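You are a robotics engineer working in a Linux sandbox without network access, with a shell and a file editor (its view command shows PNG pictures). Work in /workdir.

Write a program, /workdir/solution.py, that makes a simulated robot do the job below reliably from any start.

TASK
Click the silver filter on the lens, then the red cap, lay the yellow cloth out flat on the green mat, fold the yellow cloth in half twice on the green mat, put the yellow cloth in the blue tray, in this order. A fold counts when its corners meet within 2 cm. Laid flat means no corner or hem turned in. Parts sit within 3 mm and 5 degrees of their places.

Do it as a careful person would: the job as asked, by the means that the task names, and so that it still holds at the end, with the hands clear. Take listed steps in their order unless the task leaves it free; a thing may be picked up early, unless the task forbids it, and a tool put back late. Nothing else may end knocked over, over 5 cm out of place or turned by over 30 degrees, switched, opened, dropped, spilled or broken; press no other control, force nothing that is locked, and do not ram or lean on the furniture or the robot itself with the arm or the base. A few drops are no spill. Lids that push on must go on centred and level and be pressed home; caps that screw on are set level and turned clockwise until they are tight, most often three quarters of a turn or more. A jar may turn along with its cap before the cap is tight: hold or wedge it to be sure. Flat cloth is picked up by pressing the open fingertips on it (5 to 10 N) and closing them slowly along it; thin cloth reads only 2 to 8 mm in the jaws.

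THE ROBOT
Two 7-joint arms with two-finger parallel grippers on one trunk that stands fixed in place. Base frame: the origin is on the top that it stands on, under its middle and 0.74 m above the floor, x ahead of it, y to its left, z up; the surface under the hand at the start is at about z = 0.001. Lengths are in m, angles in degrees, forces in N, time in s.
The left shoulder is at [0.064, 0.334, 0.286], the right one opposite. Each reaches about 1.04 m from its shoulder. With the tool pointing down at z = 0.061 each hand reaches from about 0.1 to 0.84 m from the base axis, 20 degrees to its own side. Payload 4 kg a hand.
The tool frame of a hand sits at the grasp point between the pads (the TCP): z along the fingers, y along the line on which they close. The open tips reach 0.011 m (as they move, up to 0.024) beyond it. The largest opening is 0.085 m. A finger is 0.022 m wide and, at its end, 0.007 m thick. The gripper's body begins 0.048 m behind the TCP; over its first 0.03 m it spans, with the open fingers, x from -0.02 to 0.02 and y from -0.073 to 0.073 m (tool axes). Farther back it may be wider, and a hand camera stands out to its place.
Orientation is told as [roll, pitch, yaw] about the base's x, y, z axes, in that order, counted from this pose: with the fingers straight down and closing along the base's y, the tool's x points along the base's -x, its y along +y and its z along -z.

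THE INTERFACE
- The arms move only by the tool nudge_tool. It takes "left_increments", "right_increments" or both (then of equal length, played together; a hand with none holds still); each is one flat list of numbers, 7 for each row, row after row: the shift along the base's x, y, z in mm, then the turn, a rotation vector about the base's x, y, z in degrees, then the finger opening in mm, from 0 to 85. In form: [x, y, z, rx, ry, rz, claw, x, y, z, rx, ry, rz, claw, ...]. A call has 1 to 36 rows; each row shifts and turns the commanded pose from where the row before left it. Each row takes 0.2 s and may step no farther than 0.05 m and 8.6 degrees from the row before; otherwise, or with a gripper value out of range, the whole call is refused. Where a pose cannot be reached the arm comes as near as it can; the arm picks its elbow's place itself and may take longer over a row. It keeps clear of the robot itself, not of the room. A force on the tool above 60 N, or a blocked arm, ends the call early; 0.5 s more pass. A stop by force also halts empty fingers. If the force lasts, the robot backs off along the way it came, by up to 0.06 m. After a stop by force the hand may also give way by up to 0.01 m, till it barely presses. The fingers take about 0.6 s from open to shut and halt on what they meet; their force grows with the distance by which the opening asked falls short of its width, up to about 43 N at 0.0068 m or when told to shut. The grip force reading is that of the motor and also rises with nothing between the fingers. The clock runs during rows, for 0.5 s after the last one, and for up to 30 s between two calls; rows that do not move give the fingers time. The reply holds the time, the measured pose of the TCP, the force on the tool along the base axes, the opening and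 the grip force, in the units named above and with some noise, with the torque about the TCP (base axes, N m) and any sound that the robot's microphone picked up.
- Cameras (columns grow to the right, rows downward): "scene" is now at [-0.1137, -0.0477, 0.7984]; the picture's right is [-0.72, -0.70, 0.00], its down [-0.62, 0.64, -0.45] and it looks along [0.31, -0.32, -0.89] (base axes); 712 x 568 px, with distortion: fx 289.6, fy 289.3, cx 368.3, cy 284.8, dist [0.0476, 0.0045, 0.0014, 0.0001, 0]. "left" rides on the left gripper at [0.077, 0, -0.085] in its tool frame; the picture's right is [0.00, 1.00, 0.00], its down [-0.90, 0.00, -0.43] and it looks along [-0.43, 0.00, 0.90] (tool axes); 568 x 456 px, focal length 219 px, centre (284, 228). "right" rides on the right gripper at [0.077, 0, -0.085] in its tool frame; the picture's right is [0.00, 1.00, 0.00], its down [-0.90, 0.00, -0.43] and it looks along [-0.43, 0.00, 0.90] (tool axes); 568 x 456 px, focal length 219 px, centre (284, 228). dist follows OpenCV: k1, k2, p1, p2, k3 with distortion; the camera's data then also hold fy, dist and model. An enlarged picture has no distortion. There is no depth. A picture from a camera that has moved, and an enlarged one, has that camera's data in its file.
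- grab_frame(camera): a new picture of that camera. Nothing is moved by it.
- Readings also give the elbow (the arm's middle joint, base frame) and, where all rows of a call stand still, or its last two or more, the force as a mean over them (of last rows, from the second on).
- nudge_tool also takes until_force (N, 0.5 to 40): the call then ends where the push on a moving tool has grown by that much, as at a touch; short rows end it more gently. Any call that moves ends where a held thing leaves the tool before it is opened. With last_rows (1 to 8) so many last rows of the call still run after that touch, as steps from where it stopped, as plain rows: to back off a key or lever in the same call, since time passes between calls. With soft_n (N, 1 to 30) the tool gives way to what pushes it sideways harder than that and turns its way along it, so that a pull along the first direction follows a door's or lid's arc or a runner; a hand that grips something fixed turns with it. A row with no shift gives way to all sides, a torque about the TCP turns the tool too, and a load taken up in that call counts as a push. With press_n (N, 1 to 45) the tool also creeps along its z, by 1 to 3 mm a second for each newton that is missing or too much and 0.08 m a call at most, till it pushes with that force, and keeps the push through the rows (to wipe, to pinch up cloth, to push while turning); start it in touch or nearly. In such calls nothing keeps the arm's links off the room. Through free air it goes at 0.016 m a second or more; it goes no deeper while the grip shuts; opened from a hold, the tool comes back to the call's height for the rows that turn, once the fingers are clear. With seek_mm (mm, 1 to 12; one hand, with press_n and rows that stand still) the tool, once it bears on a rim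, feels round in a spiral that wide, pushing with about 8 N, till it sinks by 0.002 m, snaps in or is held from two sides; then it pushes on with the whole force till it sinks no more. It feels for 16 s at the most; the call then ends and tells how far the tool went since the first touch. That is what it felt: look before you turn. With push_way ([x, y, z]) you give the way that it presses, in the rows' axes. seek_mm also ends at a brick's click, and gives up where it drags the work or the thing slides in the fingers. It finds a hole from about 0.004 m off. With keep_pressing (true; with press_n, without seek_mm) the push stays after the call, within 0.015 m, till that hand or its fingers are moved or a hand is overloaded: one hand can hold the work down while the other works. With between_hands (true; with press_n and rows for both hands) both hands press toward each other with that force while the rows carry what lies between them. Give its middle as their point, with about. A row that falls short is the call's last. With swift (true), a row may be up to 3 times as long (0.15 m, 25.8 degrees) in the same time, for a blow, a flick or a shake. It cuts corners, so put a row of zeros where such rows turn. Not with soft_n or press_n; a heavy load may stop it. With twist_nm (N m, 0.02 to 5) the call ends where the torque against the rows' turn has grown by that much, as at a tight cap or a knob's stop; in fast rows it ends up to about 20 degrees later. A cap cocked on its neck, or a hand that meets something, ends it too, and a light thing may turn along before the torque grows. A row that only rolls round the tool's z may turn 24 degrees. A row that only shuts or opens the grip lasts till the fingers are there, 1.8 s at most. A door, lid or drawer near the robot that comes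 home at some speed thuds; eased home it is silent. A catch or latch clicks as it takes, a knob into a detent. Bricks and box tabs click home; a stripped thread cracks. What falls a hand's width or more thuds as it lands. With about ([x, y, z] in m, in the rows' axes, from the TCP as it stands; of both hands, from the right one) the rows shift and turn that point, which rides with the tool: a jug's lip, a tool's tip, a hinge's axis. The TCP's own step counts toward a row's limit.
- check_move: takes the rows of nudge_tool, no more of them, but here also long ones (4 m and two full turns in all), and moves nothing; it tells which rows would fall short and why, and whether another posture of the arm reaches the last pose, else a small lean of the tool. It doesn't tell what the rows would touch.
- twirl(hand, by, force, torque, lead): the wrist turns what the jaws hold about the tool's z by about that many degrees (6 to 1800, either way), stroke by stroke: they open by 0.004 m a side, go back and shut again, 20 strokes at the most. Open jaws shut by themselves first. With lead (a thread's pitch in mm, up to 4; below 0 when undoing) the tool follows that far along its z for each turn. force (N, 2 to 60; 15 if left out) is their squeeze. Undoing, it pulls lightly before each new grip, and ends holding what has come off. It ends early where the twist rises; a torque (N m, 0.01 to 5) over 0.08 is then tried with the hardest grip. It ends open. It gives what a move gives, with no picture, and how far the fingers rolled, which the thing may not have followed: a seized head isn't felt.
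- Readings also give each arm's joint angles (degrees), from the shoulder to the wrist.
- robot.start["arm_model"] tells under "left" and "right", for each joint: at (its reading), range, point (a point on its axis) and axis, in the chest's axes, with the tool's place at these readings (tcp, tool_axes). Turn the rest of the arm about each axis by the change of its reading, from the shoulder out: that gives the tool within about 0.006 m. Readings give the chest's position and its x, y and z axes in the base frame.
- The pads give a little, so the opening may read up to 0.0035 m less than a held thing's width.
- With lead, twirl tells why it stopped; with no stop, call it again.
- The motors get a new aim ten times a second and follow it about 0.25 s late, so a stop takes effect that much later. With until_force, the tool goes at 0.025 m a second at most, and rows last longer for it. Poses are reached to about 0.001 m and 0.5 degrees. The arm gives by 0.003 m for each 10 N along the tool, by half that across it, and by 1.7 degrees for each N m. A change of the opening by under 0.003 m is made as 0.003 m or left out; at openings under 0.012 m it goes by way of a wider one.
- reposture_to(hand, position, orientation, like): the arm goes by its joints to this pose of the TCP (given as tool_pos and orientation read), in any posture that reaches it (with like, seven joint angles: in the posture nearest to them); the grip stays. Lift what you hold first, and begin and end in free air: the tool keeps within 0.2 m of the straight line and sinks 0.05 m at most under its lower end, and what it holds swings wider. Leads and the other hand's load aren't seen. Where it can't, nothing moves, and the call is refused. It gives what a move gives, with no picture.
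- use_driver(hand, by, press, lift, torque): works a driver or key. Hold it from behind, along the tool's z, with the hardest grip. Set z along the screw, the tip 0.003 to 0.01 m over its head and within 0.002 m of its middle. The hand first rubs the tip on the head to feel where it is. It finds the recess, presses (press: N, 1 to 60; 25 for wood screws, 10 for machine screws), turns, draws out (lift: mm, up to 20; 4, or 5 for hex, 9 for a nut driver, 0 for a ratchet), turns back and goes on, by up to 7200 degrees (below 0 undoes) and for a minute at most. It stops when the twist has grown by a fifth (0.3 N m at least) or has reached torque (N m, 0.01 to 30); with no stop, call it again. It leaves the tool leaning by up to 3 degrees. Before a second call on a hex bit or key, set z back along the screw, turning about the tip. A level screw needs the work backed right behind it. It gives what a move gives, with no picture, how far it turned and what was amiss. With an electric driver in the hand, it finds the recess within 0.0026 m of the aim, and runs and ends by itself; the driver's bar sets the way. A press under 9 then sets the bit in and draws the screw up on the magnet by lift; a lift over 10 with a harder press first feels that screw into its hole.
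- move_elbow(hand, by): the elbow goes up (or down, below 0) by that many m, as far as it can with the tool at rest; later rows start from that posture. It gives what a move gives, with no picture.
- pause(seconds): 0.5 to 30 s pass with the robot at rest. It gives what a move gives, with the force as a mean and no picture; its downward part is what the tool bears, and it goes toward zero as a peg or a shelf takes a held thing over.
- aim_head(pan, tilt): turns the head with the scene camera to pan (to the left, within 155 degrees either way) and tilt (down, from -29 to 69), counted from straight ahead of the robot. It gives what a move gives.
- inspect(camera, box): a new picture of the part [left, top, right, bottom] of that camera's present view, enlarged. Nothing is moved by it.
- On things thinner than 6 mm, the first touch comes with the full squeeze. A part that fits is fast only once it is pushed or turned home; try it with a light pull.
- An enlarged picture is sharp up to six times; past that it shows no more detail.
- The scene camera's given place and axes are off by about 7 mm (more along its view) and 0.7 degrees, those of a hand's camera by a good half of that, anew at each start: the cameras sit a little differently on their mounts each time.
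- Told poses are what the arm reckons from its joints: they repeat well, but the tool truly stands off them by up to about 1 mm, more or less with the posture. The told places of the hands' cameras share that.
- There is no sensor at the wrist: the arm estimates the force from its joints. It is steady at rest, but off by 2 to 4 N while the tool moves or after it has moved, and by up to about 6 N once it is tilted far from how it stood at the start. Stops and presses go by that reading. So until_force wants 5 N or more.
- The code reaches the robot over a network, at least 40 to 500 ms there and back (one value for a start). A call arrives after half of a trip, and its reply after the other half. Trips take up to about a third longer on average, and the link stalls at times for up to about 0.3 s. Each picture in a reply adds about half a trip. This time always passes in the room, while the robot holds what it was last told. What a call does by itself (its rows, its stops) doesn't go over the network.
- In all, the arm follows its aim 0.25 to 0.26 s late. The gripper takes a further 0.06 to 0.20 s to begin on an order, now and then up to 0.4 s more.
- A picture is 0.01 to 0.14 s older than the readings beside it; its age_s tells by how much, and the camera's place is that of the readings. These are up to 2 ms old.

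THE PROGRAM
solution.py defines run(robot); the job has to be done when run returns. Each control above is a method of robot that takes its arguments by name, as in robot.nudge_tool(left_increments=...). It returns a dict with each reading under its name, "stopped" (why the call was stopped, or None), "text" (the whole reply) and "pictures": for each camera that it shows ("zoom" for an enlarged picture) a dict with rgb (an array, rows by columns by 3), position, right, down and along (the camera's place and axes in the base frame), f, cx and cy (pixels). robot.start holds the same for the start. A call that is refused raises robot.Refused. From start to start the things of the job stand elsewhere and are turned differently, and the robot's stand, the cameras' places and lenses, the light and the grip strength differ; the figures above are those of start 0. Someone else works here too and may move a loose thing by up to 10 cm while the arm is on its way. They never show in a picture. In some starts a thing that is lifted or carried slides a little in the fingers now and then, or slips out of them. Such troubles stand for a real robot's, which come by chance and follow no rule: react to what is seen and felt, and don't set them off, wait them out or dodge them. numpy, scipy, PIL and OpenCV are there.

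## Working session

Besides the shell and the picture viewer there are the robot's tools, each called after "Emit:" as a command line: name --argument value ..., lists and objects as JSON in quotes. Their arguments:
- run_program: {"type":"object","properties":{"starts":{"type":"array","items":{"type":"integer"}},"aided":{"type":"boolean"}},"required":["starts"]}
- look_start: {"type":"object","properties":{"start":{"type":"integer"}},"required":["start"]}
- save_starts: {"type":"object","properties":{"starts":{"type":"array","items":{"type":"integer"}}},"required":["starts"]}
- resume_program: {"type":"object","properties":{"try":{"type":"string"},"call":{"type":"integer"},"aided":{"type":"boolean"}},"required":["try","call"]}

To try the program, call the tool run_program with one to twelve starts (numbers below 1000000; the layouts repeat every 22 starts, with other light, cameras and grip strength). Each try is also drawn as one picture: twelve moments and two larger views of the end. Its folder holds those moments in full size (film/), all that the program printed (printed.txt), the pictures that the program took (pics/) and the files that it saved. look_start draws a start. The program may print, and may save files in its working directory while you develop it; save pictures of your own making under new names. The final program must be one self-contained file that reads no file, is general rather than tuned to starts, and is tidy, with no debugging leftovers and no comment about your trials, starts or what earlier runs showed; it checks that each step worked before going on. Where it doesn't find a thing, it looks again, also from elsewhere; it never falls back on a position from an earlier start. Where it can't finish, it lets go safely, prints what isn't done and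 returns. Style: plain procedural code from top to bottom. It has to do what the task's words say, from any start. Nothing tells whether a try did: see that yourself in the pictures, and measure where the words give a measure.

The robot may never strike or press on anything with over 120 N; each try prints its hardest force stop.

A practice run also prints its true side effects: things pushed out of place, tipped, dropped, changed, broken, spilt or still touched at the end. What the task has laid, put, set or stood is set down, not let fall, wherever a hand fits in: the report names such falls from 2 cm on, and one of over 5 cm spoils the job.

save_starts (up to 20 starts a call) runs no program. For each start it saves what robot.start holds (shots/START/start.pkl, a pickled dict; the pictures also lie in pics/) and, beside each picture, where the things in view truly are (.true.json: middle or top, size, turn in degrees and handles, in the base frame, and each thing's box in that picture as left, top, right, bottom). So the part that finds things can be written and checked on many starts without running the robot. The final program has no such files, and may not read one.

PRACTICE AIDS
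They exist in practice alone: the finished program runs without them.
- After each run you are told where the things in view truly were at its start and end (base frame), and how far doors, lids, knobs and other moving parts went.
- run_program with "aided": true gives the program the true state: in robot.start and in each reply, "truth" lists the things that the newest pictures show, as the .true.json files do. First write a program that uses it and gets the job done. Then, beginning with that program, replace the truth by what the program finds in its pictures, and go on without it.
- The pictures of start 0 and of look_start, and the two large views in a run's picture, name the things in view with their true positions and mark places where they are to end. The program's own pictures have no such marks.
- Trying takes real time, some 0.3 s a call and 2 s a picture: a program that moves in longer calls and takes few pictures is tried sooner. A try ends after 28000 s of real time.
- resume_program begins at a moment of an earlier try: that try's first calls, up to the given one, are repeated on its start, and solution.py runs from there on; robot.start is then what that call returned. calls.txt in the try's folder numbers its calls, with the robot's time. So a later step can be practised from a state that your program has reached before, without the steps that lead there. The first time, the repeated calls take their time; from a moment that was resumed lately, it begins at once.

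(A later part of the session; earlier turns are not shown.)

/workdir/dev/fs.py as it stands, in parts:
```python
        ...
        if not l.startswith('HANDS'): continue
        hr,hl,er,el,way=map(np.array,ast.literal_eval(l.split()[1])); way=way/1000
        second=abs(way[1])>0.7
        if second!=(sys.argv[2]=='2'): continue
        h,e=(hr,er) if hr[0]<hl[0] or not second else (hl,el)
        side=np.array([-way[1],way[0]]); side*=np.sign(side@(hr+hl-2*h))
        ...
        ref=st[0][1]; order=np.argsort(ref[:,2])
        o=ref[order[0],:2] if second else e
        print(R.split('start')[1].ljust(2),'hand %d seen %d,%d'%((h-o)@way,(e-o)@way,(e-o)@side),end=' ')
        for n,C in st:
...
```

Emit:
run_program --starts '[0,1,2,4,6,8,11,12,15,17,20,21]' --aided true

```text
start 0: the program ran to its end; ended at 719 s after 238 calls; force stops 0; side effects: none; picture: runs/116_start0/film.png
truly, at the start (base frame, m): zoom lens middle [0.356, -0.072, 0.033], turned 12.0 degrees; silver filter middle [0.258, -0.094, 0.011], turned -125.0 degrees; red cap middle [0.036, -0.14, 0.008], turned 4.0 degrees; yellow cloth middle [0.236, -0.431, 0.012], its own corners [[0.076, -0.447, 0.014], [0.157, -0.63, 0.003], [0.346, -0.377, 0.003], [0.374, -0.277, 0.01]], 43% lying open; green mat top [0.228, -0.43, 0.002], turned 90.0 degrees; lens tray top [0.14, -0.83, 0.004], turned -93.0 degrees; dust blower middle [0.568, -0.37, 0.063], turned 90.0 degrees; white stock carton middle [0.558, -0.6, 0.038], turned -84.0 degrees; dusting brush middle [0.548, -0.481, 0.004], turned -65.0 degrees; white stock carton middle [0.57, -0.678, 0.038], turned -93.0 degrees; white stock carton middle [0.563, -0.24, 0.03], turned -86.0 degrees; white stock carton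 middle [0.558, -0.756, 0.038], turned -88.0 degrees
truly, at the end (base frame, m): zoom lens middle [0.356, -0.072, 0.033], turned 12.0 degrees; silver filter middle [0.258, -0.094, 0.011], turned -125.0 degrees; red cap middle [0.036, -0.14, 0.008], turned 4.0 degrees; yellow cloth middle [0.345, -0.368, 0.006], its own corners [[0.391, -0.546, 0.014], [0.434, -0.197, 0.005], [0.442, -0.2, 0.003], [0.39, -0.538, 0.003]], 50% lying open; green mat top [0.228, -0.43, 0.002], turned 90.0 degrees; lens tray top [0.14, -0.83, 0.004], turned -93.0 degrees; wiring chart middle [0.517, 0.315, 0.133], turned -90.0 degrees; dust blower middle [0.568, -0.37, 0.063], turned 90.0 degrees; dusting brush middle [0.548, -0.481, 0.004], turned -65.0 degrees; white stock carton middle [0.558, -0.6, 0.038], turned -84.0 degrees; white stock carton middle [0.563, -0.24, 0.03], turned -86.0 degrees; blue patch plug middle [0.138, 0.095, 0.008], turned -25.0 degrees; green patch plug middle [0.103, 0.12, 0.008], turned -25.0 degrees

start 1: the program ran to its end; ended at 490 s after 145 calls; force stops 0; side effects: none; picture: runs/116_start1/film.png
truly, at the start (base frame, m): zoom lens middle [0.279, -0.128, 0.033], turned 11.0 degrees; silver filter middle [0.104, -0.129, 0.011], turned -93.0 degrees; red cap middle [0.191, -0.051, 0.007], turned -89.0 degrees; yellow cloth middle [0.192, -0.42, 0.012], its own corners [[0.036, -0.458, 0.015], [0.142, -0.629, 0.003], [0.293, -0.351, 0.003], [0.306, -0.248, 0.01]], 43% lying open; green mat top [0.228, -0.43, 0.002], turned 90.0 degrees; lens tray top [0.116, -0.829, 0.004], turned -92.0 degrees; white stock carton middle [0.563, -0.24, 0.03], turned -86.0 degrees; dust blower middle [0.568, -0.37, 0.063],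 turned 90.0 degrees; white stock carton middle [0.558, -0.6, 0.038], turned -84.0 degrees; dusting brush middle [0.549, -0.481, 0.004], turned -65.0 degrees; wiring chart middle [0.517, 0.315, 0.133], turned -90.0 degrees; white stock carton middle [0.57, -0.678, 0.038], turned -93.0 degrees
truly, at the end (base frame, m): zoom lens middle [0.279, -0.128, 0.033], turned 11.0 degrees; silver filter middle [0.104, -0.129, 0.011], turned -93.0 degrees; red cap middle [0.191, -0.051, 0.007], turned -89.0 degrees; yellow cloth middle [0.108, -0.834, 0.01], its own corners [[0.184, -0.736, 0.005], [0.192, -0.753, 0.01], [0.184, -0.736, 0.008], [0.18, -0.738, 0.007]], 26% lying open; green mat top [0.228, -0.43, 0.002], turned 90.0 degrees; lens tray top [0.116, -0.829, 0.004], turned -92.0 degrees; wiring chart middle [0.517, 0.315, 0.133], turned -90.0 degrees; blue tray middle [0.116, -0.829, 0.014], turned -92.0 degrees; white stock carton middle [0.558, -0.756, 0.038], turned -88.0 degrees; white stock carton middle [0.57, -0.678, 0.038], turned -93.0 degrees; blue patch plug middle [0.138, 0.095, 0.008], turned -25.0 degrees; white stock carton middle [0.558, -0.6, 0.038], turned -84.0 degrees; green patch plug middle [0.103, 0.12, 0.008], turned -25.0 degrees

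start 2: the program ran to its end; ended at 530 s after 162 calls; force stops 0; side effects: none; picture: runs/116_start2/film.png
truly, at the start (base frame, m): zoom lens middle [0.224, -0.127, 0.033], turned 80.0 degrees; silver filter middle [0.352, -0.07, 0.011], turned 91.0 degrees; red cap middle [0.133, -0.03, 0.007], turned -67.0 degrees; yellow cloth middle [0.205, -0.415, 0.012], its own corners [[0.057, -0.475, 0.016], [0.184, -0.629, 0.003], [0.297, -0.334, 0.003], [0.296, -0.23, 0.011]], 43% lying open; green mat top [0.228, -0.43, 0.002], turned 90.0 degrees; lens tray top [0.195, -0.834, 0.004], turned -86.0 degrees; white stock carton middle [0.558, -0.6, 0.038], turned -84.0 degrees; white stock carton middle [0.57, -0.678, 0.038], turned -93.0 degrees; white stock carton middle [0.558, -0.756, 0.038], turned -88.0 degrees; dusting brush middle [0.548, -0.481, 0.004], turned -65.0 degrees; white stock carton middle [0.57, -0.834, 0.038], turned -99.0 degrees; dust blower middle [0.568, -0.37, 0.063], turned 90.0 degrees; white stock carton middle [0.563, -0.24, 0.03], turned -86.0 degrees
truly, at the end (base frame, m): zoom lens middle [0.224, -0.127, 0.033], turned 80.0 degrees; silver filter middle [0.352, -0.07, 0.011], turned 91.0 degrees; red cap middle [0.133, -0.03, 0.007], turned -67.0 degrees; yellow cloth middle [0.182, -0.839, 0.01], its own corners [[0.208, -0.718, 0.006], [0.231, -0.747, 0.007], [0.241, -0.735, 0.015], [0.254, -0.734, 0.005]], 28% lying open; green mat top [0.228, -0.43, 0.002], turned 90.0 degrees; lens tray top [0.195, -0.834, 0.004], turned -86.0 degrees; wiring chart middle [0.517, 0.315, 0.133], turned -90.0 degrees; blue tray middle [0.195, -0.834, 0.014], turned -86.0 degrees; white stock carton middle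 [0.558, -0.756, 0.038], turned -88.0 degrees; blue patch plug middle [0.138, 0.095, 0.008], turned -25.0 degrees; white stock carton middle [0.57, -0.678, 0.038], turned -93.0 degrees; white stock carton middle [0.558, -0.6, 0.038], turned -84.0 degrees; green patch plug middle [0.103, 0.12, 0.008], turned -25.0 degrees

start 4: the program ran to its end; ended at 465 s after 150 calls; force stops 0; side effects: none; picture: runs/116_start4/film.png
truly, at the start (base frame, m): zoom lens middle [0.031, -0.12, 0.033], turned -42.0 degrees; silver filter middle [0.328, -0.086, 0.011], turned -64.0 degrees; red cap middle [0.101, -0.037, 0.007], turned -78.0 degrees; yellow cloth middle [0.281, -0.451, 0.012], its own corners [[0.162, -0.557, 0.015], [0.334, -0.659, 0.003], [0.341, -0.345, 0.003], [0.305, -0.246, 0.011]], 42% lying open; green mat top [0.228, -0.43, 0.002], turned 90.0 degrees; lens tray top [0.108, -0.834, 0.004], turned -89.0 degrees; white stock carton middle [0.558, -0.6, 0.038], turned -84.0 degrees; dust blower middle [0.568, -0.37, 0.063], turned 90.0 degrees; dusting brush middle [0.548, -0.481, 0.004], turned -65.0 degrees; white stock carton middle [0.57, -0.678, 0.038], turned -93.0 degrees; white stock carton middle [0.563, -0.24, 0.03], turned -86.0 degrees; white stock carton middle [0.558, -0.756, 0.038], turned -88.0 degrees; wiring chart middle [0.517, 0.315, 0.133], turned -90.0 degrees
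truly, at the end (base frame, m): zoom lens middle [0.031, -0.12, 0.033], turned -42.0 degrees; silver filter middle [0.328, -0.086, 0.011], turned -64.0 degrees; red cap middle [0.101, -0.037, 0.007], turned -78.0 degrees; yellow cloth middle [0.096, -0.834, 0.009], its own corners [[0.16, -0.729, 0.005], [0.174, -0.746, 0.006], [0.161, -0.733, 0.009], [0.159, -0.733, 0.007]], 27% lying open; green mat top [0.228, -0.43, 0.002], turned 90.0 degrees; lens tray top [0.108, -0.834, 0.004], turned -89.0 degrees; wiring chart middle [0.517, 0.315, 0.133], turned -90.0 degrees; blue tray middle [0.108, -0.834, 0.014], turned -89.0 degrees; white stock carton middle [0.558, -0.756, 0.038], turned -88.0 degrees; blue patch plug middle [0.138, 0.095, 0.008], turned -25.0 degrees; white stock carton middle [0.57, -0.678, 0.038], turned -93.0 degrees; white stock carton middle [0.558, -0.6, 0.038], turned -84.0 degrees; green patch plug middle [0.103, 0.12, 0.008], turned -25.0 degrees

start 6: the program ran to its end; ended at 485 s after 150 calls; force stops 0; side effects: none; picture: runs/116_start6/film.png
truly, at the start (base frame, m): zoom lens middle [0.15, -0.025, 0.033], turned -154.0 degrees; silver filter middle [0.165, -0.125, 0.011], turned -53.0 degrees; red cap middle [0.01, -0.111, 0.007], turned 166.0 degrees; yellow cloth middle [0.193, -0.4, 0.012], its own corners [[0.049, -0.47, 0.015], [0.188, -0.614, 0.003], [0.277, -0.311, 0.003], [0.269, -0.208, 0.011]], 43% lying open; green mat top [0.228, -0.43, 0.002], turned 90.0 degrees; lens tray top [0.104, -0.839, 0.004], turned -91.0 degrees; white stock carton middle [0.558, -0.6, 0.038], turned -84.0 degrees; dusting brush middle [0.549, -0.481, 0.004], turned -65.0 degrees; white stock carton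 middle [0.57, -0.678, 0.038], turned -93.0 degrees; dust blower middle [0.568, -0.37, 0.063], turned 90.0 degrees; white stock carton middle [0.558, -0.756, 0.038], turned -88.0 degrees; white stock carton middle [0.563, -0.24, 0.03], turned -86.0 degrees; white stock carton middle [0.57, -0.834, 0.038], turned -99.0 degrees
truly, at the end (base frame, m): zoom lens middle [0.15, -0.025, 0.033], turned -154.0 degrees; silver filter middle [0.165, -0.125, 0.011], turned -53.0 degrees; red cap middle [0.01, -0.111, 0.007], turned 166.0 degrees; yellow cloth middle [0.084, -0.84, 0.012], its own corners [[0.143, -0.73, 0.005], [0.166, -0.756, 0.012], [0.148, -0.743, 0.006], [0.15, -0.747, 0.006]], 25% lying open; green mat top [0.228, -0.43, 0.002], turned 90.0 degrees; lens tray top [0.104, -0.839, 0.004], turned -91.0 degrees; wiring chart middle [0.517, 0.315, 0.133], turned -90.0 degrees; blue tray middle [0.104, -0.839, 0.014], turned -91.0 degrees; white stock carton middle [0.558, -0.756, 0.038], turned -88.0 degrees; blue patch plug middle [0.138, 0.095, 0.008], turned -25.0 degrees; white stock carton middle [0.57, -0.678, 0.038], turned -93.0 degrees; white stock carton middle [0.558, -0.6, 0.038], turned -84.0 degrees; green patch plug middle [0.103, 0.12, 0.008], turned -25.0 degrees

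start 8: the program ran to its end; ended at 433 s after 146 calls; force stops 0; side effects: none; picture: runs/116_start8/film.png
truly, at the start (base frame, m): zoom lens middle [0.32, -0.108, 0.033], turned 14.0 degrees; silver filter middle [0.175, -0.077, 0.011], turned -94.0 degrees; red cap middle [0.033, -0.103, 0.007], turned -178.0 degrees; yellow cloth middle [0.241, -0.431, 0.012], its own corners [[0.087, -0.478, 0.015], [0.202, -0.643, 0.003], [0.339, -0.359, 0.003], [0.346, -0.254, 0.01]], 43% lying open; green mat top [0.228, -0.43, 0.002], turned 90.0 degrees; lens tray top [0.244, -0.833, 0.004], turned -88.0 degrees; dust blower middle [0.568, -0.37, 0.063], turned 90.0 degrees; dusting brush middle [0.549, -0.481, 0.004], turned -65.0 degrees; white stock carton middle [0.558, -0.6, 0.038], turned -84.0 degrees; white stock carton middle [0.563, -0.24, 0.03], turned -86.0 degrees; white stock carton middle [0.57, -0.678, 0.038], turned -93.0 degrees
truly, at the end (base frame, m): zoom lens middle [0.32, -0.108, 0.033], turned 14.0 degrees; silver filter middle [0.175, -0.077, 0.011], turned -94.0 degrees; red cap middle [0.033, -0.103, 0.007], turned -178.0 degrees; yellow cloth middle [0.229, -0.831, 0.009], its own corners [[0.291, -0.724, 0.005], [0.299, -0.737, 0.005], [0.29, -0.731, 0.011], [0.289, -0.727, 0.007]], 26% lying open; green mat top [0.228, -0.43, 0.002], turned 90.0 degrees; lens tray top [0.244, -0.833, 0.004], turned -88.0 degrees; wiring chart middle [0.517, 0.315, 0.133], turned -90.0 degrees; blue tray middle [0.244, -0.833, 0.014], turned -88.0 degrees; white stock carton middle [0.558, -0.756, 0.038], turned -88.0 degrees; white stock carton middle [0.57, -0.678, 0.038], turned -93.0 degrees; blue patch plug middle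 [0.138, 0.095, 0.008], turned -25.0 degrees; white stock carton middle [0.558, -0.6, 0.038], turned -84.0 degrees; green patch plug middle [0.103, 0.12, 0.008], turned -25.0 degrees

start 11: the program ran to its end; ended at 508 s after 170 calls; force stops 0; side effects: none; picture: runs/116_start11/film.png
truly, at the start (base frame, m): zoom lens middle [0.29, -0.135, 0.033], turned 160.0 degrees; silver filter middle [0.143, -0.12, 0.011], turned -12.0 degrees; red cap middle [0.167, 0.017, 0.007], turned 60.0 degrees; yellow cloth middle [0.202, -0.45, 0.012], its own corners [[0.063, -0.529, 0.015], [0.211, -0.664, 0.003], [0.282, -0.356, 0.003], [0.266, -0.253, 0.011]], 43% lying open; green mat top [0.228, -0.43, 0.002], turned 90.0 degrees; lens tray top [0.16, -0.837, 0.004], turned -90.0 degrees; white stock carton middle [0.558, -0.6, 0.038], turned -84.0 degrees; white stock carton middle [0.57, -0.678, 0.038], turned -93.0 degrees; dusting brush middle [0.548, -0.481, 0.004], turned -65.0 degrees; dust blower middle [0.568, -0.37, 0.063], turned 90.0 degrees; white stock carton middle [0.558, -0.756, 0.038], turned -88.0 degrees; white stock carton middle [0.563, -0.24, 0.03], turned -86.0 degrees; white stock carton middle [0.57, -0.834, 0.038], turned -99.0 degrees
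truly, at the end (base frame, m): zoom lens middle [0.29, -0.135, 0.033], turned 160.0 degrees; silver filter middle [0.143, -0.12, 0.011], turned -12.0 degrees; red cap middle [0.167, 0.017, 0.007], turned 60.0 degrees; yellow cloth middle [0.147, -0.837, 0.011], its own corners [[0.241, -0.743, 0.005], [0.192, -0.726, 0.008], [0.228, -0.757, 0.011], [0.202, -0.75, 0.021]], 27% lying open; green mat top [0.228, -0.43, 0.002], turned 90.0 degrees; lens tray top [0.16, -0.837, 0.004], turned -90.0 degrees; wiring chart middle [0.517, 0.315, 0.133], turned -90.0 degrees; blue tray middle [0.16, -0.837, 0.014], turned -90.0 degrees; white stock carton middle [0.558, -0.756, 0.038], turned -88.0 degrees; blue patch plug middle [0.138, 0.095, 0.008], turned -25.0 degrees; white stock carton middle [0.57, -0.678, 0.038], turned -93.0 degrees; white stock carton middle [0.558, -0.6, 0.038], turned -84.0 degrees; green patch plug middle [0.103, 0.12, 0.008], turned -25.0 degrees

start 12: the program ran to its end; ended at 504 s after 169 calls; force stops 0; side effects: none; picture: runs/116_start12/film.png
truly, at the start (base frame, m): zoom lens middle [0.211, -0.022, 0.033], turned 90.0 degrees; silver filter middle [0.109, 0.015, 0.011], turned 164.0 degrees; red cap middle [0.03, -0.094, 0.008], turned -167.0 degrees; yellow cloth middle [0.247, -0.365, 0.012], its own corners [[0.101, -0.431, 0.015], [0.237, -0.579, 0.003], [0.334, -0.279, 0.003], [0.328, -0.175, 0.011]], 43% lying open; green mat top [0.228, -0.38, 0.002], turned 90.0 degrees; lens tray top [0.116, -0.776, 0.004], turned -92.0 degrees; white stock carton middle [0.558, -0.55, 0.038], turned -84.0 degrees; white stock carton middle [0.57, -0.628, 0.038], turned -93.0 degrees; white stock carton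 middle [0.558, -0.706, 0.038], turned -88.0 degrees; white stock carton middle [0.563, -0.19, 0.03], turned -86.0 degrees; dusting brush middle [0.548, -0.431, 0.004], turned -65.0 degrees; dust blower middle [0.568, -0.32, 0.063], turned 90.0 degrees; white stock carton middle [0.57, -0.784, 0.038], turned -99.0 degrees
truly, at the end (base frame, m): zoom lens middle [0.211, -0.022, 0.033], turned 90.0 degrees; silver filter middle [0.109, 0.015, 0.011], turned 164.0 degrees; red cap middle [0.03, -0.094, 0.008], turned -167.0 degrees; yellow cloth middle [0.105, -0.778, 0.009], its own corners [[0.179, -0.681, 0.008], [0.184, -0.69, 0.005], [0.179, -0.687, 0.014], [0.177, -0.679, 0.01]], 26% lying open; green mat top [0.228, -0.38, 0.002], turned 90.0 degrees; lens tray top [0.116, -0.776, 0.004], turned -92.0 degrees; wiring chart middle [0.517, 0.365, 0.133], turned -90.0 degrees; blue tray middle [0.116, -0.776, 0.014], turned -92.0 degrees; blue patch plug middle [0.138, 0.145, 0.008], turned -25.0 degrees; green patch plug middle [0.103, 0.17, 0.008], turned -25.0 degrees; white stock carton middle [0.558, -0.706, 0.038], turned -88.0 degrees; white stock carton middle [0.57, -0.628, 0.038], turned -93.0 degrees; white stock carton middle [0.558, -0.55, 0.038], turned -84.0 degrees

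start 15: the program ran to its end; ended at 640 s after 206 calls; force stops 0; side effects: none; picture: runs/116_start15/film.png
truly, at the start (base frame, m): zoom lens middle [0.247, -0.045, 0.034], turned 142.0 degrees; silver filter middle [0.051, 0.086, 0.011], turned 100.0 degrees; red cap middle [0.146, 0.046, 0.007], turned -160.0 degrees; yellow cloth middle [0.268, -0.36, 0.012], its own corners [[0.114, -0.404, 0.015], [0.227, -0.571, 0.003], [0.367, -0.287, 0.003], [0.376, -0.183, 0.011]], 43% lying open; green mat top [0.228, -0.33, 0.002], turned 90.0 degrees; lens tray top [0.156, -0.736, 0.004], turned -89.0 degrees; white stock carton middle [0.558, -0.5, 0.038], turned -84.0 degrees; white stock carton middle [0.57, -0.578, 0.038], turned -93.0 degrees; white stock carton middle [0.563, -0.14, 0.03], turned -86.0 degrees; white stock carton middle [0.558, -0.656, 0.038], turned -88.0 degrees; dust blower middle [0.568, -0.27, 0.063], turned 90.0 degrees; dusting brush middle [0.548, -0.381, 0.004], turned -65.0 degrees; white stock carton middle [0.57, -0.734, 0.038], turned -99.0 degrees
truly, at the end (base frame, m): zoom lens middle [0.247, -0.045, 0.034], turned 142.0 degrees; silver filter middle [0.051, 0.086, 0.011], turned 100.0 degrees; red cap middle [0.146, 0.046, 0.007], turned -160.0 degrees; yellow cloth middle [0.154, -0.735, 0.009], its own corners [[0.221, -0.635, 0.008], [0.229, -0.651, 0.009], [0.218, -0.63, 0.016], [0.216, -0.638, 0.01]], 27% lying open; green mat top [0.228, -0.33, 0.002], turned 90.0 degrees; lens tray top [0.156, -0.736, 0.004], turned -89.0 degrees; blue tray middle [0.156, -0.736, 0.014], turned -89.0 degrees; wiring chart middle [0.517, 0.415, 0.133], turned -90.0 degrees; blue patch plug middle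 [0.138, 0.195, 0.008], turned -25.0 degrees; green patch plug middle [0.103, 0.22, 0.008], turned -25.0 degrees; white stock carton middle [0.558, -0.656, 0.038], turned -88.0 degrees; white stock carton middle [0.57, -0.578, 0.038], turned -93.0 degrees; white stock carton middle [0.558, -0.5, 0.038], turned -84.0 degrees; yellow patch plug middle [0.068, 0.175, 0.008], turned -25.0 degrees

start 17: the program ran to its end; ended at 768 s after 214 calls; force stops 0; side effects: none; picture: runs/116_start17/film.png
truly, at the start (base frame, m): zoom lens middle [0.316, -0.112, 0.033], turned -94.0 degrees; silver filter middle [0.22, -0.07, 0.011], turned 57.0 degrees; red cap middle [0.136, -0.069, 0.007], turned -68.0 degrees; yellow cloth middle [0.259, -0.412, 0.012], its own corners [[0.101, -0.443, 0.015], [0.199, -0.618, 0.003], [0.364, -0.349, 0.003], [0.383, -0.247, 0.011]], 43% lying open; green mat top [0.228, -0.43, 0.002], turned 90.0 degrees; lens tray top [0.256, -0.835, 0.004], turned -85.0 degrees; white stock carton middle [0.558, -0.6, 0.038], turned -84.0 degrees; white stock carton middle [0.57, -0.678, 0.038], turned -93.0 degrees; white stock carton middle [0.558, -0.756, 0.038], turned -88.0 degrees; dusting brush middle [0.548, -0.481, 0.004], turned -65.0 degrees; white stock carton middle [0.57, -0.834, 0.038], turned -99.0 degrees; dust blower middle [0.568, -0.37, 0.063], turned 90.0 degrees; blue tray middle [0.256, -0.835, 0.014], turned -85.0 degrees; white stock carton middle [0.563, -0.24, 0.03], turned -86.0 degrees; wiring chart middle [0.517, 0.315, 0.133], turned -90.0 degrees
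truly, at the end (base frame, m): zoom lens middle [0.316, -0.112, 0.033], turned -94.0 degrees; silver filter middle [0.22, -0.07, 0.011], turned 57.0 degrees; red cap middle [0.136, -0.069, 0.007], turned -68.0 degrees; yellow cloth middle [0.228, -0.367, 0.008], its own corners [[0.176, -0.211, 0.011], [0.289, -0.178, 0.004], [0.427, -0.472, 0.006], [0.191, -0.542, 0.007]], 65% lying open; green mat top [0.228, -0.43, 0.002], turned 90.0 degrees; wiring chart middle [0.517, 0.315, 0.133], turned -90.0 degrees; dust blower middle [0.568, -0.37, 0.063], turned 90.0 degrees; dusting brush middle [0.548, -0.481, 0.004], turned -65.0 degrees; white stock carton middle [0.558, -0.6, 0.038], turned -84.0 degrees; white stock carton middle [0.563, -0.24, 0.03], turned -86.0 degrees; blue patch plug middle [0.138, 0.095, 0.008], turned -25.0 degrees; green patch plug middle [0.103, 0.12, 0.008], turned -25.0 degrees

start 20: the program ran to its end; ended at 464 s after 158 calls; force stops 0; side effects: none; picture: runs/116_start20/film.png
truly, at the start (base frame, m): zoom lens middle [0.355, -0.1, 0.033], turned 31.0 degrees; silver filter middle [0.073, -0.121, 0.011], turned 48.0 degrees; red cap middle [0.182, -0.106, 0.007], turned -47.0 degrees; yellow cloth middle [0.263, -0.455, 0.012], its own corners [[0.104, -0.477, 0.015], [0.191, -0.657, 0.003], [0.371, -0.398, 0.003], [0.395, -0.296, 0.009]], 43% lying open; green mat top [0.228, -0.43, 0.002], turned 90.0 degrees; lens tray top [0.13, -0.835, 0.004], turned -88.0 degrees; white stock carton middle [0.558, -0.6, 0.038], turned -84.0 degrees; dusting brush middle [0.549, -0.481, 0.004], turned -65.0 degrees; white stock carton middle [0.57, -0.678, 0.038], turned -93.0 degrees; dust blower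 middle [0.568, -0.37, 0.063], turned 90.0 degrees; white stock carton middle [0.558, -0.756, 0.038], turned -88.0 degrees; white stock carton middle [0.563, -0.24, 0.03], turned -86.0 degrees; white stock carton middle [0.57, -0.834, 0.038], turned -99.0 degrees
truly, at the end (base frame, m): zoom lens middle [0.355, -0.1, 0.033], turned 31.0 degrees; silver filter middle [0.073, -0.121, 0.011], turned 48.0 degrees; red cap middle [0.182, -0.106, 0.007], turned -47.0 degrees; yellow cloth middle [0.106, -0.841, 0.015], its own corners [[0.211, -0.738, 0.005], [0.175, -0.76, 0.009], [0.089, -0.889, 0.018], [0.193, -0.753, 0.01]], 26% lying open; green mat top [0.228, -0.43, 0.002], turned 90.0 degrees; lens tray top [0.13, -0.835, 0.004], turned -88.0 degrees; wiring chart middle [0.517, 0.315, 0.133], turned -90.0 degrees; blue tray middle [0.13, -0.835, 0.014], turned -88.0 degrees; white stock carton middle [0.558, -0.756, 0.038], turned -88.0 degrees; blue patch plug middle [0.138, 0.095, 0.008], turned -25.0 degrees; white stock carton middle [0.57, -0.678, 0.038], turned -93.0 degrees; white stock carton middle [0.558, -0.6, 0.038], turned -84.0 degrees; green patch plug middle [0.103, 0.12, 0.008], turned -25.0 degrees

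start 21: the program ran to its end; ended at 724 s after 219 calls; force stops 0; side effects: none; picture: runs/116_start21/film.png
truly, at the start (base frame, m): zoom lens middle [0.221, -0.414, 0.033], turned -91.0 degrees; silver filter middle [0.351, -0.466, 0.011], turned 24.0 degrees; red cap middle [0.262, -0.517, 0.007], turned 67.0 degrees; yellow cloth middle [0.142, -0.064, 0.012], its own corners [[0.24, 0.064, 0.015], [0.051, 0.131, 0.003], [0.105, -0.181, 0.003], [0.16, -0.269, 0.011]], 43% lying open; green mat top [0.172, -0.07, 0.002], turned -90.0 degrees; lens tray top [0.306, 0.344, 0.004], turned 88.0 degrees; red patch plug middle [0.402, -0.585, 0.008], turned 155.0 degrees; white patch plug middle [0.367, -0.63, 0.008], turned 155.0 degrees; yellow patch plug middle [0.332, -0.575, 0.008], turned 155.0 degrees; green patch plug middle [0.297, -0.62, 0.008], turned 155.0 degrees; blue patch plug middle [0.262, -0.595, 0.008], turned 155.0 degrees
truly, at the end (base frame, m): zoom lens middle [0.221, -0.414, 0.033], turned -91.0 degrees; silver filter middle [0.351, -0.466, 0.011], turned 24.0 degrees; red cap middle [0.262, -0.517, 0.007], turned 67.0 degrees; yellow cloth middle [0.31, 0.338, 0.01], its own corners [[0.231, 0.246, 0.007], [0.247, 0.257, 0.021], [0.235, 0.241, 0.021], [0.238, 0.242, 0.007]], 26% lying open; green mat top [0.172, -0.07, 0.002], turned -90.0 degrees; lens tray top [0.312, 0.34, 0.004], turned 87.0 degrees; blue tray middle [0.312, 0.34, 0.014], turned 87.0 degrees; yellow patch plug middle [0.332, -0.575, 0.008], turned 155.0 degrees; red patch plug middle [0.402, -0.585, 0.008], turned 155.0 degrees; blue patch plug middle [0.262, -0.595, 0.008], turned 155.0 degrees; white patch plug middle [0.367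, -0.63, 0.008], turned 155.0 degrees; green patch plug middle [0.297, -0.62, 0.008], turned 155.0 degrees
```

```bash
cd /workdir; python3 dev/lg.py 116; sed -i 's/hr,hl,er,el,way=map(np.array,ast.literal_eval(l.split()\[1\]))/hr,hl,er,el,way=map(np.array,ast.literal_eval(l.split()[1]))/; s/h,e=(hr,er) if hr\[0\]<hl\[0\] or not second else (hl,el)/h,e=(hl,el) if second else (hr,er)/; s/o=ref\[order\[0\],:2\] if second else e/o=e/; s/end=. .)$/end=" ")/' dev/fs.py; sed -i "s/print(R.split('start')\[1\].ljust(2),'hand %d seen %d,%d'%((h-o)@way,(e-o)@way,(e-o)@side)/print(R.split('start')[1].ljust(2),'hand %d,%d'%((h-o)@way,(h-o)@side),''.join(l.split()[2:])/" dev/fs.py; python3 dev/fs.py 116 2
```

```text
0| #24:0.44 Dffmr #50:0.73 Dff #72:0.72 Dff #94:0.87 L #115:0.97 Dhh #137:0.94 L #158:0.95 Dhh #180:0.93 L #201:1.04 Dhh :0.51<8/13> {LIMIT} end<8/13>
1| #24:0.43 Dffmr #50:0.79 L #72:0.99 Dhh #98:0.52<5/5> F #130:0.26<31/31> {rejected} I {1 lies_in_tray True} end<19/19>
2| #24:0.43 Dff #46:0.70 Dhf #70:0.83 L #93:0.99 Dhh #120:0.52<13/18> F #147:0.27<38/38> {rejected} I {1 lies_in_tray True} end<48/48>
4| #24:0.42 Dffmr {TROUBLE 133 the cloth has slipped from the fingers } #53:0.84 L #77:1.00 Dhh #103:0.51<3/3> F #135:0.26<22/22> I {1 lies_in_tray True} end<22/22>
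6| #24:0.42 Dffmr #50:0.82 L #72:1.00 Dhh #98:0.51<3/3> F #135:0.25<31/32> I {1 lies_in_tray True} end<34/35>
8| #24:0.43 Dff #50:0.79 L #73:1.01 Dhh #99:0.52<5/5> F #131:0.27<21/21> I {1 lies_in_tray True} end<15/15>
11| #24:0.42 Dff #48:0.82 L #70:0.97 Dhh #91:1.01 Dhh #118:0.49<17/17> F #155:0.26<45/45> I {1 lies_in_tray True} end<51/51>
12| #24:0.43 Dffmr #50:0.78 L #73:0.99 Dhh #95:1.00 Dhh #122:0.51<5/5> F #154:0.26<25/25> I {1 lies_in_tray True} end<13/13>
15| #24:0.43 Dffmr !{3 (right ): held thing left tool} {TROUBLE 119 the cloth has slipped from the fingers } #46:0.42 Dff #68:0.51<206/207> Dfh #90:0.61 Dff #116:0.96 L #139:1.01 Dhh #165:0.52<7/8> F #192:0.25<24/24> {rejected} I {1 lies_in_tray True} end<23/24>
17| #24:0.43 Dff !{3 (right ): held thing left tool} {TROUBLE 115 the cloth has slipped from the fingers } #42:0.44 Dff #64:0.51<313/313> Dff !{5 (right ): held thing left tool} {TROUBLE 259 the cloth has slipped from the fingers } #83:0.50<285/285> Dff #105:0.49<202/202> Dhf #127:0.30<330/330> Dhf #149:0.21<269/270> Uf #169:0.29<297/297> Dfh #191:0.38 Dff :0.66 {LIMIT} end<>
20| #24:0.43 Dff #46:0.87 L #68:1.00 Dhh #89:1.04 Dhh #116:0.52<10/14> F #143:0.25<178/178> {rejected} I {1 lies_in_tray True} end<194/194>
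21| #25:0.45 Dffml {TROUBLE 142 the cloth has slipped from the fingers } #52:0.80 Dhh !{left forearm leant on something, up to 67 N', 'hardest press of base, trunk or arm so fa} {TROUBLE 204 the cloth has slipped from the fingers } !{left forearm leant on something, up to 8 N', 'hardest press of base, trunk or arm so far} !{hardest press of base, trunk or arm so far: 65 N']} !{hardest press of base, trunk or arm so far: 65 N']} !{hardest press of base, trunk or arm so far: 65 N']} !{hardest press of base, trunk or arm so far: 65 N']} !{hardest press of base, trunk or arm so far: 65 N']} #75:0.58 Dhf!268.6['hardestpressofbase,trunkorarmsofar:65N'] {TROUBLE 269 the cloth has been moved } !{hardest press of base, trunk or arm so far: 65 N']} !{hardest press of base, trunk or arm so far: 65 N']} !{hardest press of base, trunk or arm so far: 65 N']} !{hardest press of base, trunk or arm so far: 65 N']} #91:0.58 Dff!315.9['hardestpressofbase,trunkorarmsofar:65N'] !{hardest press of base, trunk or arm so far: 65 N']} !{hardest press of base, trunk or arm so far: 65 N']} {[32, 32]} !{hardest press of base, trunk or arm so far: 65 N']} !{hardest press of base, trunk or arm so far: 65 N']} !{hardest press of base, trunk or arm so far: 65 N']} !{hardest press of base, trunk or arm so far: 65 N']} !{hardest press of base, trunk or arm so far: 65 N']} !{hardest press of base, trunk or arm so far: 65 N']} !{hardest press of base, trunk or arm so far: 65 N']} !{hardest press of base, trunk or arm so far: 65 N']} !{hardest press of base, trunk or arm so far: 65 N']} #115:1.01 L!403.6['hardestpressofbase,trunkorarmsofar:65N'] !{hardest press of base, trunk or arm so far: 65 N']} !{hardest press of base, trunk or arm so far: 65 N']} {[27, 27]} !{hardest press of base, trunk or arm so far: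 65 N']} !{hardest press of base, trunk or arm so far: 65 N']} !{hardest press of base, trunk or arm so far: 65 N']} !{hardest press of base, trunk or arm so far: 65 N']} !{hardest press of base, trunk or arm so far: 65 N']} !{hardest press of base, trunk or arm so far: 65 N']} !{hardest press of base, trunk or arm so far: 65 N']} !{hardest press of base, trunk or arm so far: 65 N']} #139:1.01 Dhh!471.1['hardestpressofbase,trunkorarmsofar:65N'] !{hardest press of base, trunk or arm so far: 65 N']} !{hardest press of base, trunk or arm so far: 65 N']} {[40, 40]} !{hardest press of base, trunk or arm so far: 65 N']} !{hardest press of base, trunk or arm so far: 65 N']} !{hardest press of base, trunk or arm so far: 65 N']} !{hardest press of base, trunk or arm so far: 65 N']} !{hardest press of base, trunk or arm so far: 65 N']} !{hardest press of base, trunk or arm so far: 65 N']} !{hardest press of base, trunk or arm so far: 65 N']} !{hardest press of base, trunk or arm so far: 65 N']} !{hardest press of base, trunk or arm so far: 65 N']} !{hardest press of base, trunk or arm so far: 65 N']} !{hardest press of base, trunk or arm so far: 65 N']} #168:0.52<12/13> F!554.6['hardestpressofbase,trunkorarmsofar:65N'] !{hardest press of base, trunk or arm so far: 65 N']} !{hardest press of base, trunk or arm so far: 65 N']} {[60, 65]} !{hardest press of base, trunk or arm so far: 65 N']} !{hardest press of base, trunk or arm so far: 65 N']} !{hardest press of base, trunk or arm so far: 65 N']} !{hardest press of base, trunk or arm so far: 65 N']} !{hardest press of base, trunk or arm so far: 65 N']} !{hardest press of base, trunk or arm so far: 65 N']} !{hardest press of base, trunk or arm so far: 65 N']} !{hardest press of base, trunk or arm so far: 65 N']} !{hardest press of base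, trunk or arm so far: 65 N']} !{hardest press of base, trunk or arm so far: 65 N']} !{hardest press of base, trunk or arm so far: 65 N']} #202:0.27<19/20> I!677.2['hardestpressofbase,trunkorarmsofar:65N'] !{hardest press of base, trunk or arm so far: 65 N']} !{hardest press of base, trunk or arm so far: 65 N']} {[40]} !{hardest press of base, trunk or arm so far: 65 N']} !{hardest press of base, trunk or arm so far: 65 N']} !{hardest press of base, trunk or arm so far: 65 N']} {1 lies_in_tray True} end<20/23>
1  hand -24,24 [68,41]tries2 | l 1,-1,3 -22,-8,4 -16,-3,21 -21,3,14 | s 1,-2,3 -22,-8,6 7,-5,4 7,1,3 
2  hand -24,27 [41,32]tries1 | l 10,23,6 -24,12,13 -19,0,27 2,0,3 | s 25,32,3 -1,12,5 9,3,5 5,0,3 
4  hand -24,24 [48,32]tries2 | l 2,0,3 -15,-7,3 -22,-1,27 -26,1,15 | s 2,0,3 -15,-7,3 6,-2,5 5,-1,4 
6  hand -23,20 [41,64]tries3 | l 4,0,6 -24,-10,11 -19,-3,30 -17,0,13 | s 4,1,3 -24,-11,9 -8,2,4 -9,2,5 
8  hand -25,26 [35,35]tries2 | l 0,0,3 -15,-3,3 -26,3,30 -26,7,20 | s 0,0,3 -15,-3,3 5,-2,5 4,1,3 
11 hand -23,30 [31,37]tries3 | l 0,-1,3 22,37,5 -24,23,17 -23,22,29 | s 0,-1,3 22,37,3 -6,9,7 7,32,5 
12 hand -23,27 [36,41]tries2 | l -2,-2,7 -15,-1,3 -21,2,34 -23,4,21 | s -2,-2,6 -15,-1,3 7,1,4 8,3,3 
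15 hand -24,24 [32,36]tries1 | l 1,-2,9 -15,-2,3 -22,-1,25 -24,6,22 | s 2,-3,5 -15,-3,4 7,0,3 -6,5,6 
20 hand -24,25 [43,94]tries1 | l 0,-2,3 -11,27,10 -131,117,7 -21,12,40 | s 1,-2,3 -17,25,7 -131,117,6 3,2,6 
21 hand -25,25 [25,35]tries2 | l -1,-2,2 -24,15,26 -20,-4,30 -7,-2,3 | s -1,-3,1 -12,4,10 3,-6,5 -8,-4,1 
```

```bash
cd /workdir; sed -i "s/            if \"\['heard: snap'\]\" in l: continue/            if \"['heard: snap']\" in l or \"['hardest press\" in l: continue/" dev/lg.py; sed -i "s/if \[e for e in extra if not e.startswith(\"stops so\")\] and/extra = [e for e in extra if not e.startswith('hardest press')]\n    if [e for e in extra if not e.startswith(\"stops so\")] and/" dev/dbg.py; grep -h " fold " runs/116_*/log.txt | cut -c1-120; cat dev/t11.py; for s in 1 2 4 6 8 11; do ls runs/116_start$s/pics | grep zoom.png | tr '\n' ' '; echo; done
```

```text
    fold [(302,-243,357,0,0),(421,-251,177,-3,0)]  [99, 85]
    fold [(301,-251,355,0,0),(421,-257,175,-3,0)]  [88, 44]
    fold [(298,-191,355,0,0),(418,-198,175,-12,1)]  [36, 43]
    fold [(301,-192,355,6,-1),(420,-203,175,-6,1)]  [84, 36]
    fold [(303,-241,356,0,0),(422,-251,176,0,0)]  [36, 32]
    fold [(298,-220,356,0,0),(417,-228,176,-6,0)]  [70, 97]
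    fold [(282,-140,366,6,1),(401,-127,186,-12,-1)]     ! 554.6 ['hardest press of base, trunk or arm so far: 65 N']
    fold [(303,-236,355,0,0),(423,-244,175,-3,0)]  [80, 35]
    fold [(302,-229,355,0,0),(422,-237,175,-6,1)]  [72, 96]
    fold [(305,-228,355,0,0),(425,-236,175,-6,1)]  [35, 46]
# t11.py RUN scale starts.. : the four zooms round the second fold's release
import sys,glob,cv2,numpy as np,os,re
run,s=sys.argv[1],float(sys.argv[2]); rows=[]
for st in sys.argv[3:]:
    R='/workdir/runs/%s_start%s'%(run,st)
    fs=sorted(f for f in glob.glob(R+'/pics/*zoom.png'))
    ims=[]
    for f in fs[-4:]:
        v=cv2.resize(cv2.imread(f),(int(568*s),int(456*s)),interpolation=cv2.INTER_AREA); cv2.putText(v,st+' '+os.path.basename(f)[:-4],(3,14),0,0.45,(255,255,255)); ims.append(v)
    rows.append(np.hstack(ims))
cv2.imwrite('/workdir/my/m.png',np.vstack(rows))
105_zoom.png 106_zoom.png 132_zoom.png 133_zoom.png 138_zoom.png 139_zoom.png 145_zoom.png 146_zoom.png 
126_zoom.png 127_zoom.png 152_zoom.png 154_zoom.png 160_zoom.png 161_zoom.png 
109_zoom.png 110_zoom.png 136_zoom.png 137_zoom.png 142_zoom.png 143_zoom.png 149_zoom.png 150_zoom.png 
102_zoom.png 103_zoom.png 129_zoom.png 130_zoom.png 135_zoom.png 136_zoom.png 140_zoom.png 141_zoom.png 148_zoom.png 149_zoom.png 
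103_zoom.png 104_zoom.png 130_zoom.png 131_zoom.png 136_zoom.png 137_zoom.png 143_zoom.png 144_zoom.png 
124_zoom.png 125_zoom.png 151_zoom.png 152_zoom.png 156_zoom.png 157_zoom.png 162_zoom.png 163_zoom.png 169_zoom.png 170_zoom.png 
```

```bash
cd /workdir; python3 dev/t11.py 116 0.62 1 2 4 6 11; grep -h -A0 "see_cloth" runs/116_start{1,2,4,6,11}/log.txt | grep "a0.[45]" | grep -v "#24" | cut -c1-170
```

```text
  319 see_cloth #98 (a0.523,[175,350,175,361],(0.51,[[452,-564,3],[455,-559,3],[453,-212,3],[448,-211,3]]))
  385 see_cloth #120 (a0.529,[172,352,170,360],(0.51,[[449,-559,11],[442,-209,3],[444,-213,4],[445,-546,23]]))
  302 see_cloth #103 (a0.511,[173,347,174,360],(0.51,[[452,-553,3],[451,-552,5],[454,-203,4],[452,-206,3]]))
  300 see_cloth #98 (a0.514,[173,347,177,362],(0.51,[[448,-544,3],[450,-541,3],[454,-195,4],[451,-196,3]]))
  340 see_cloth #118 (a0.497,[168,351,166,364],(0.49,[[448,-554,5],[448,-571,3],[432,-220,3],[442,-218,6]]))
```

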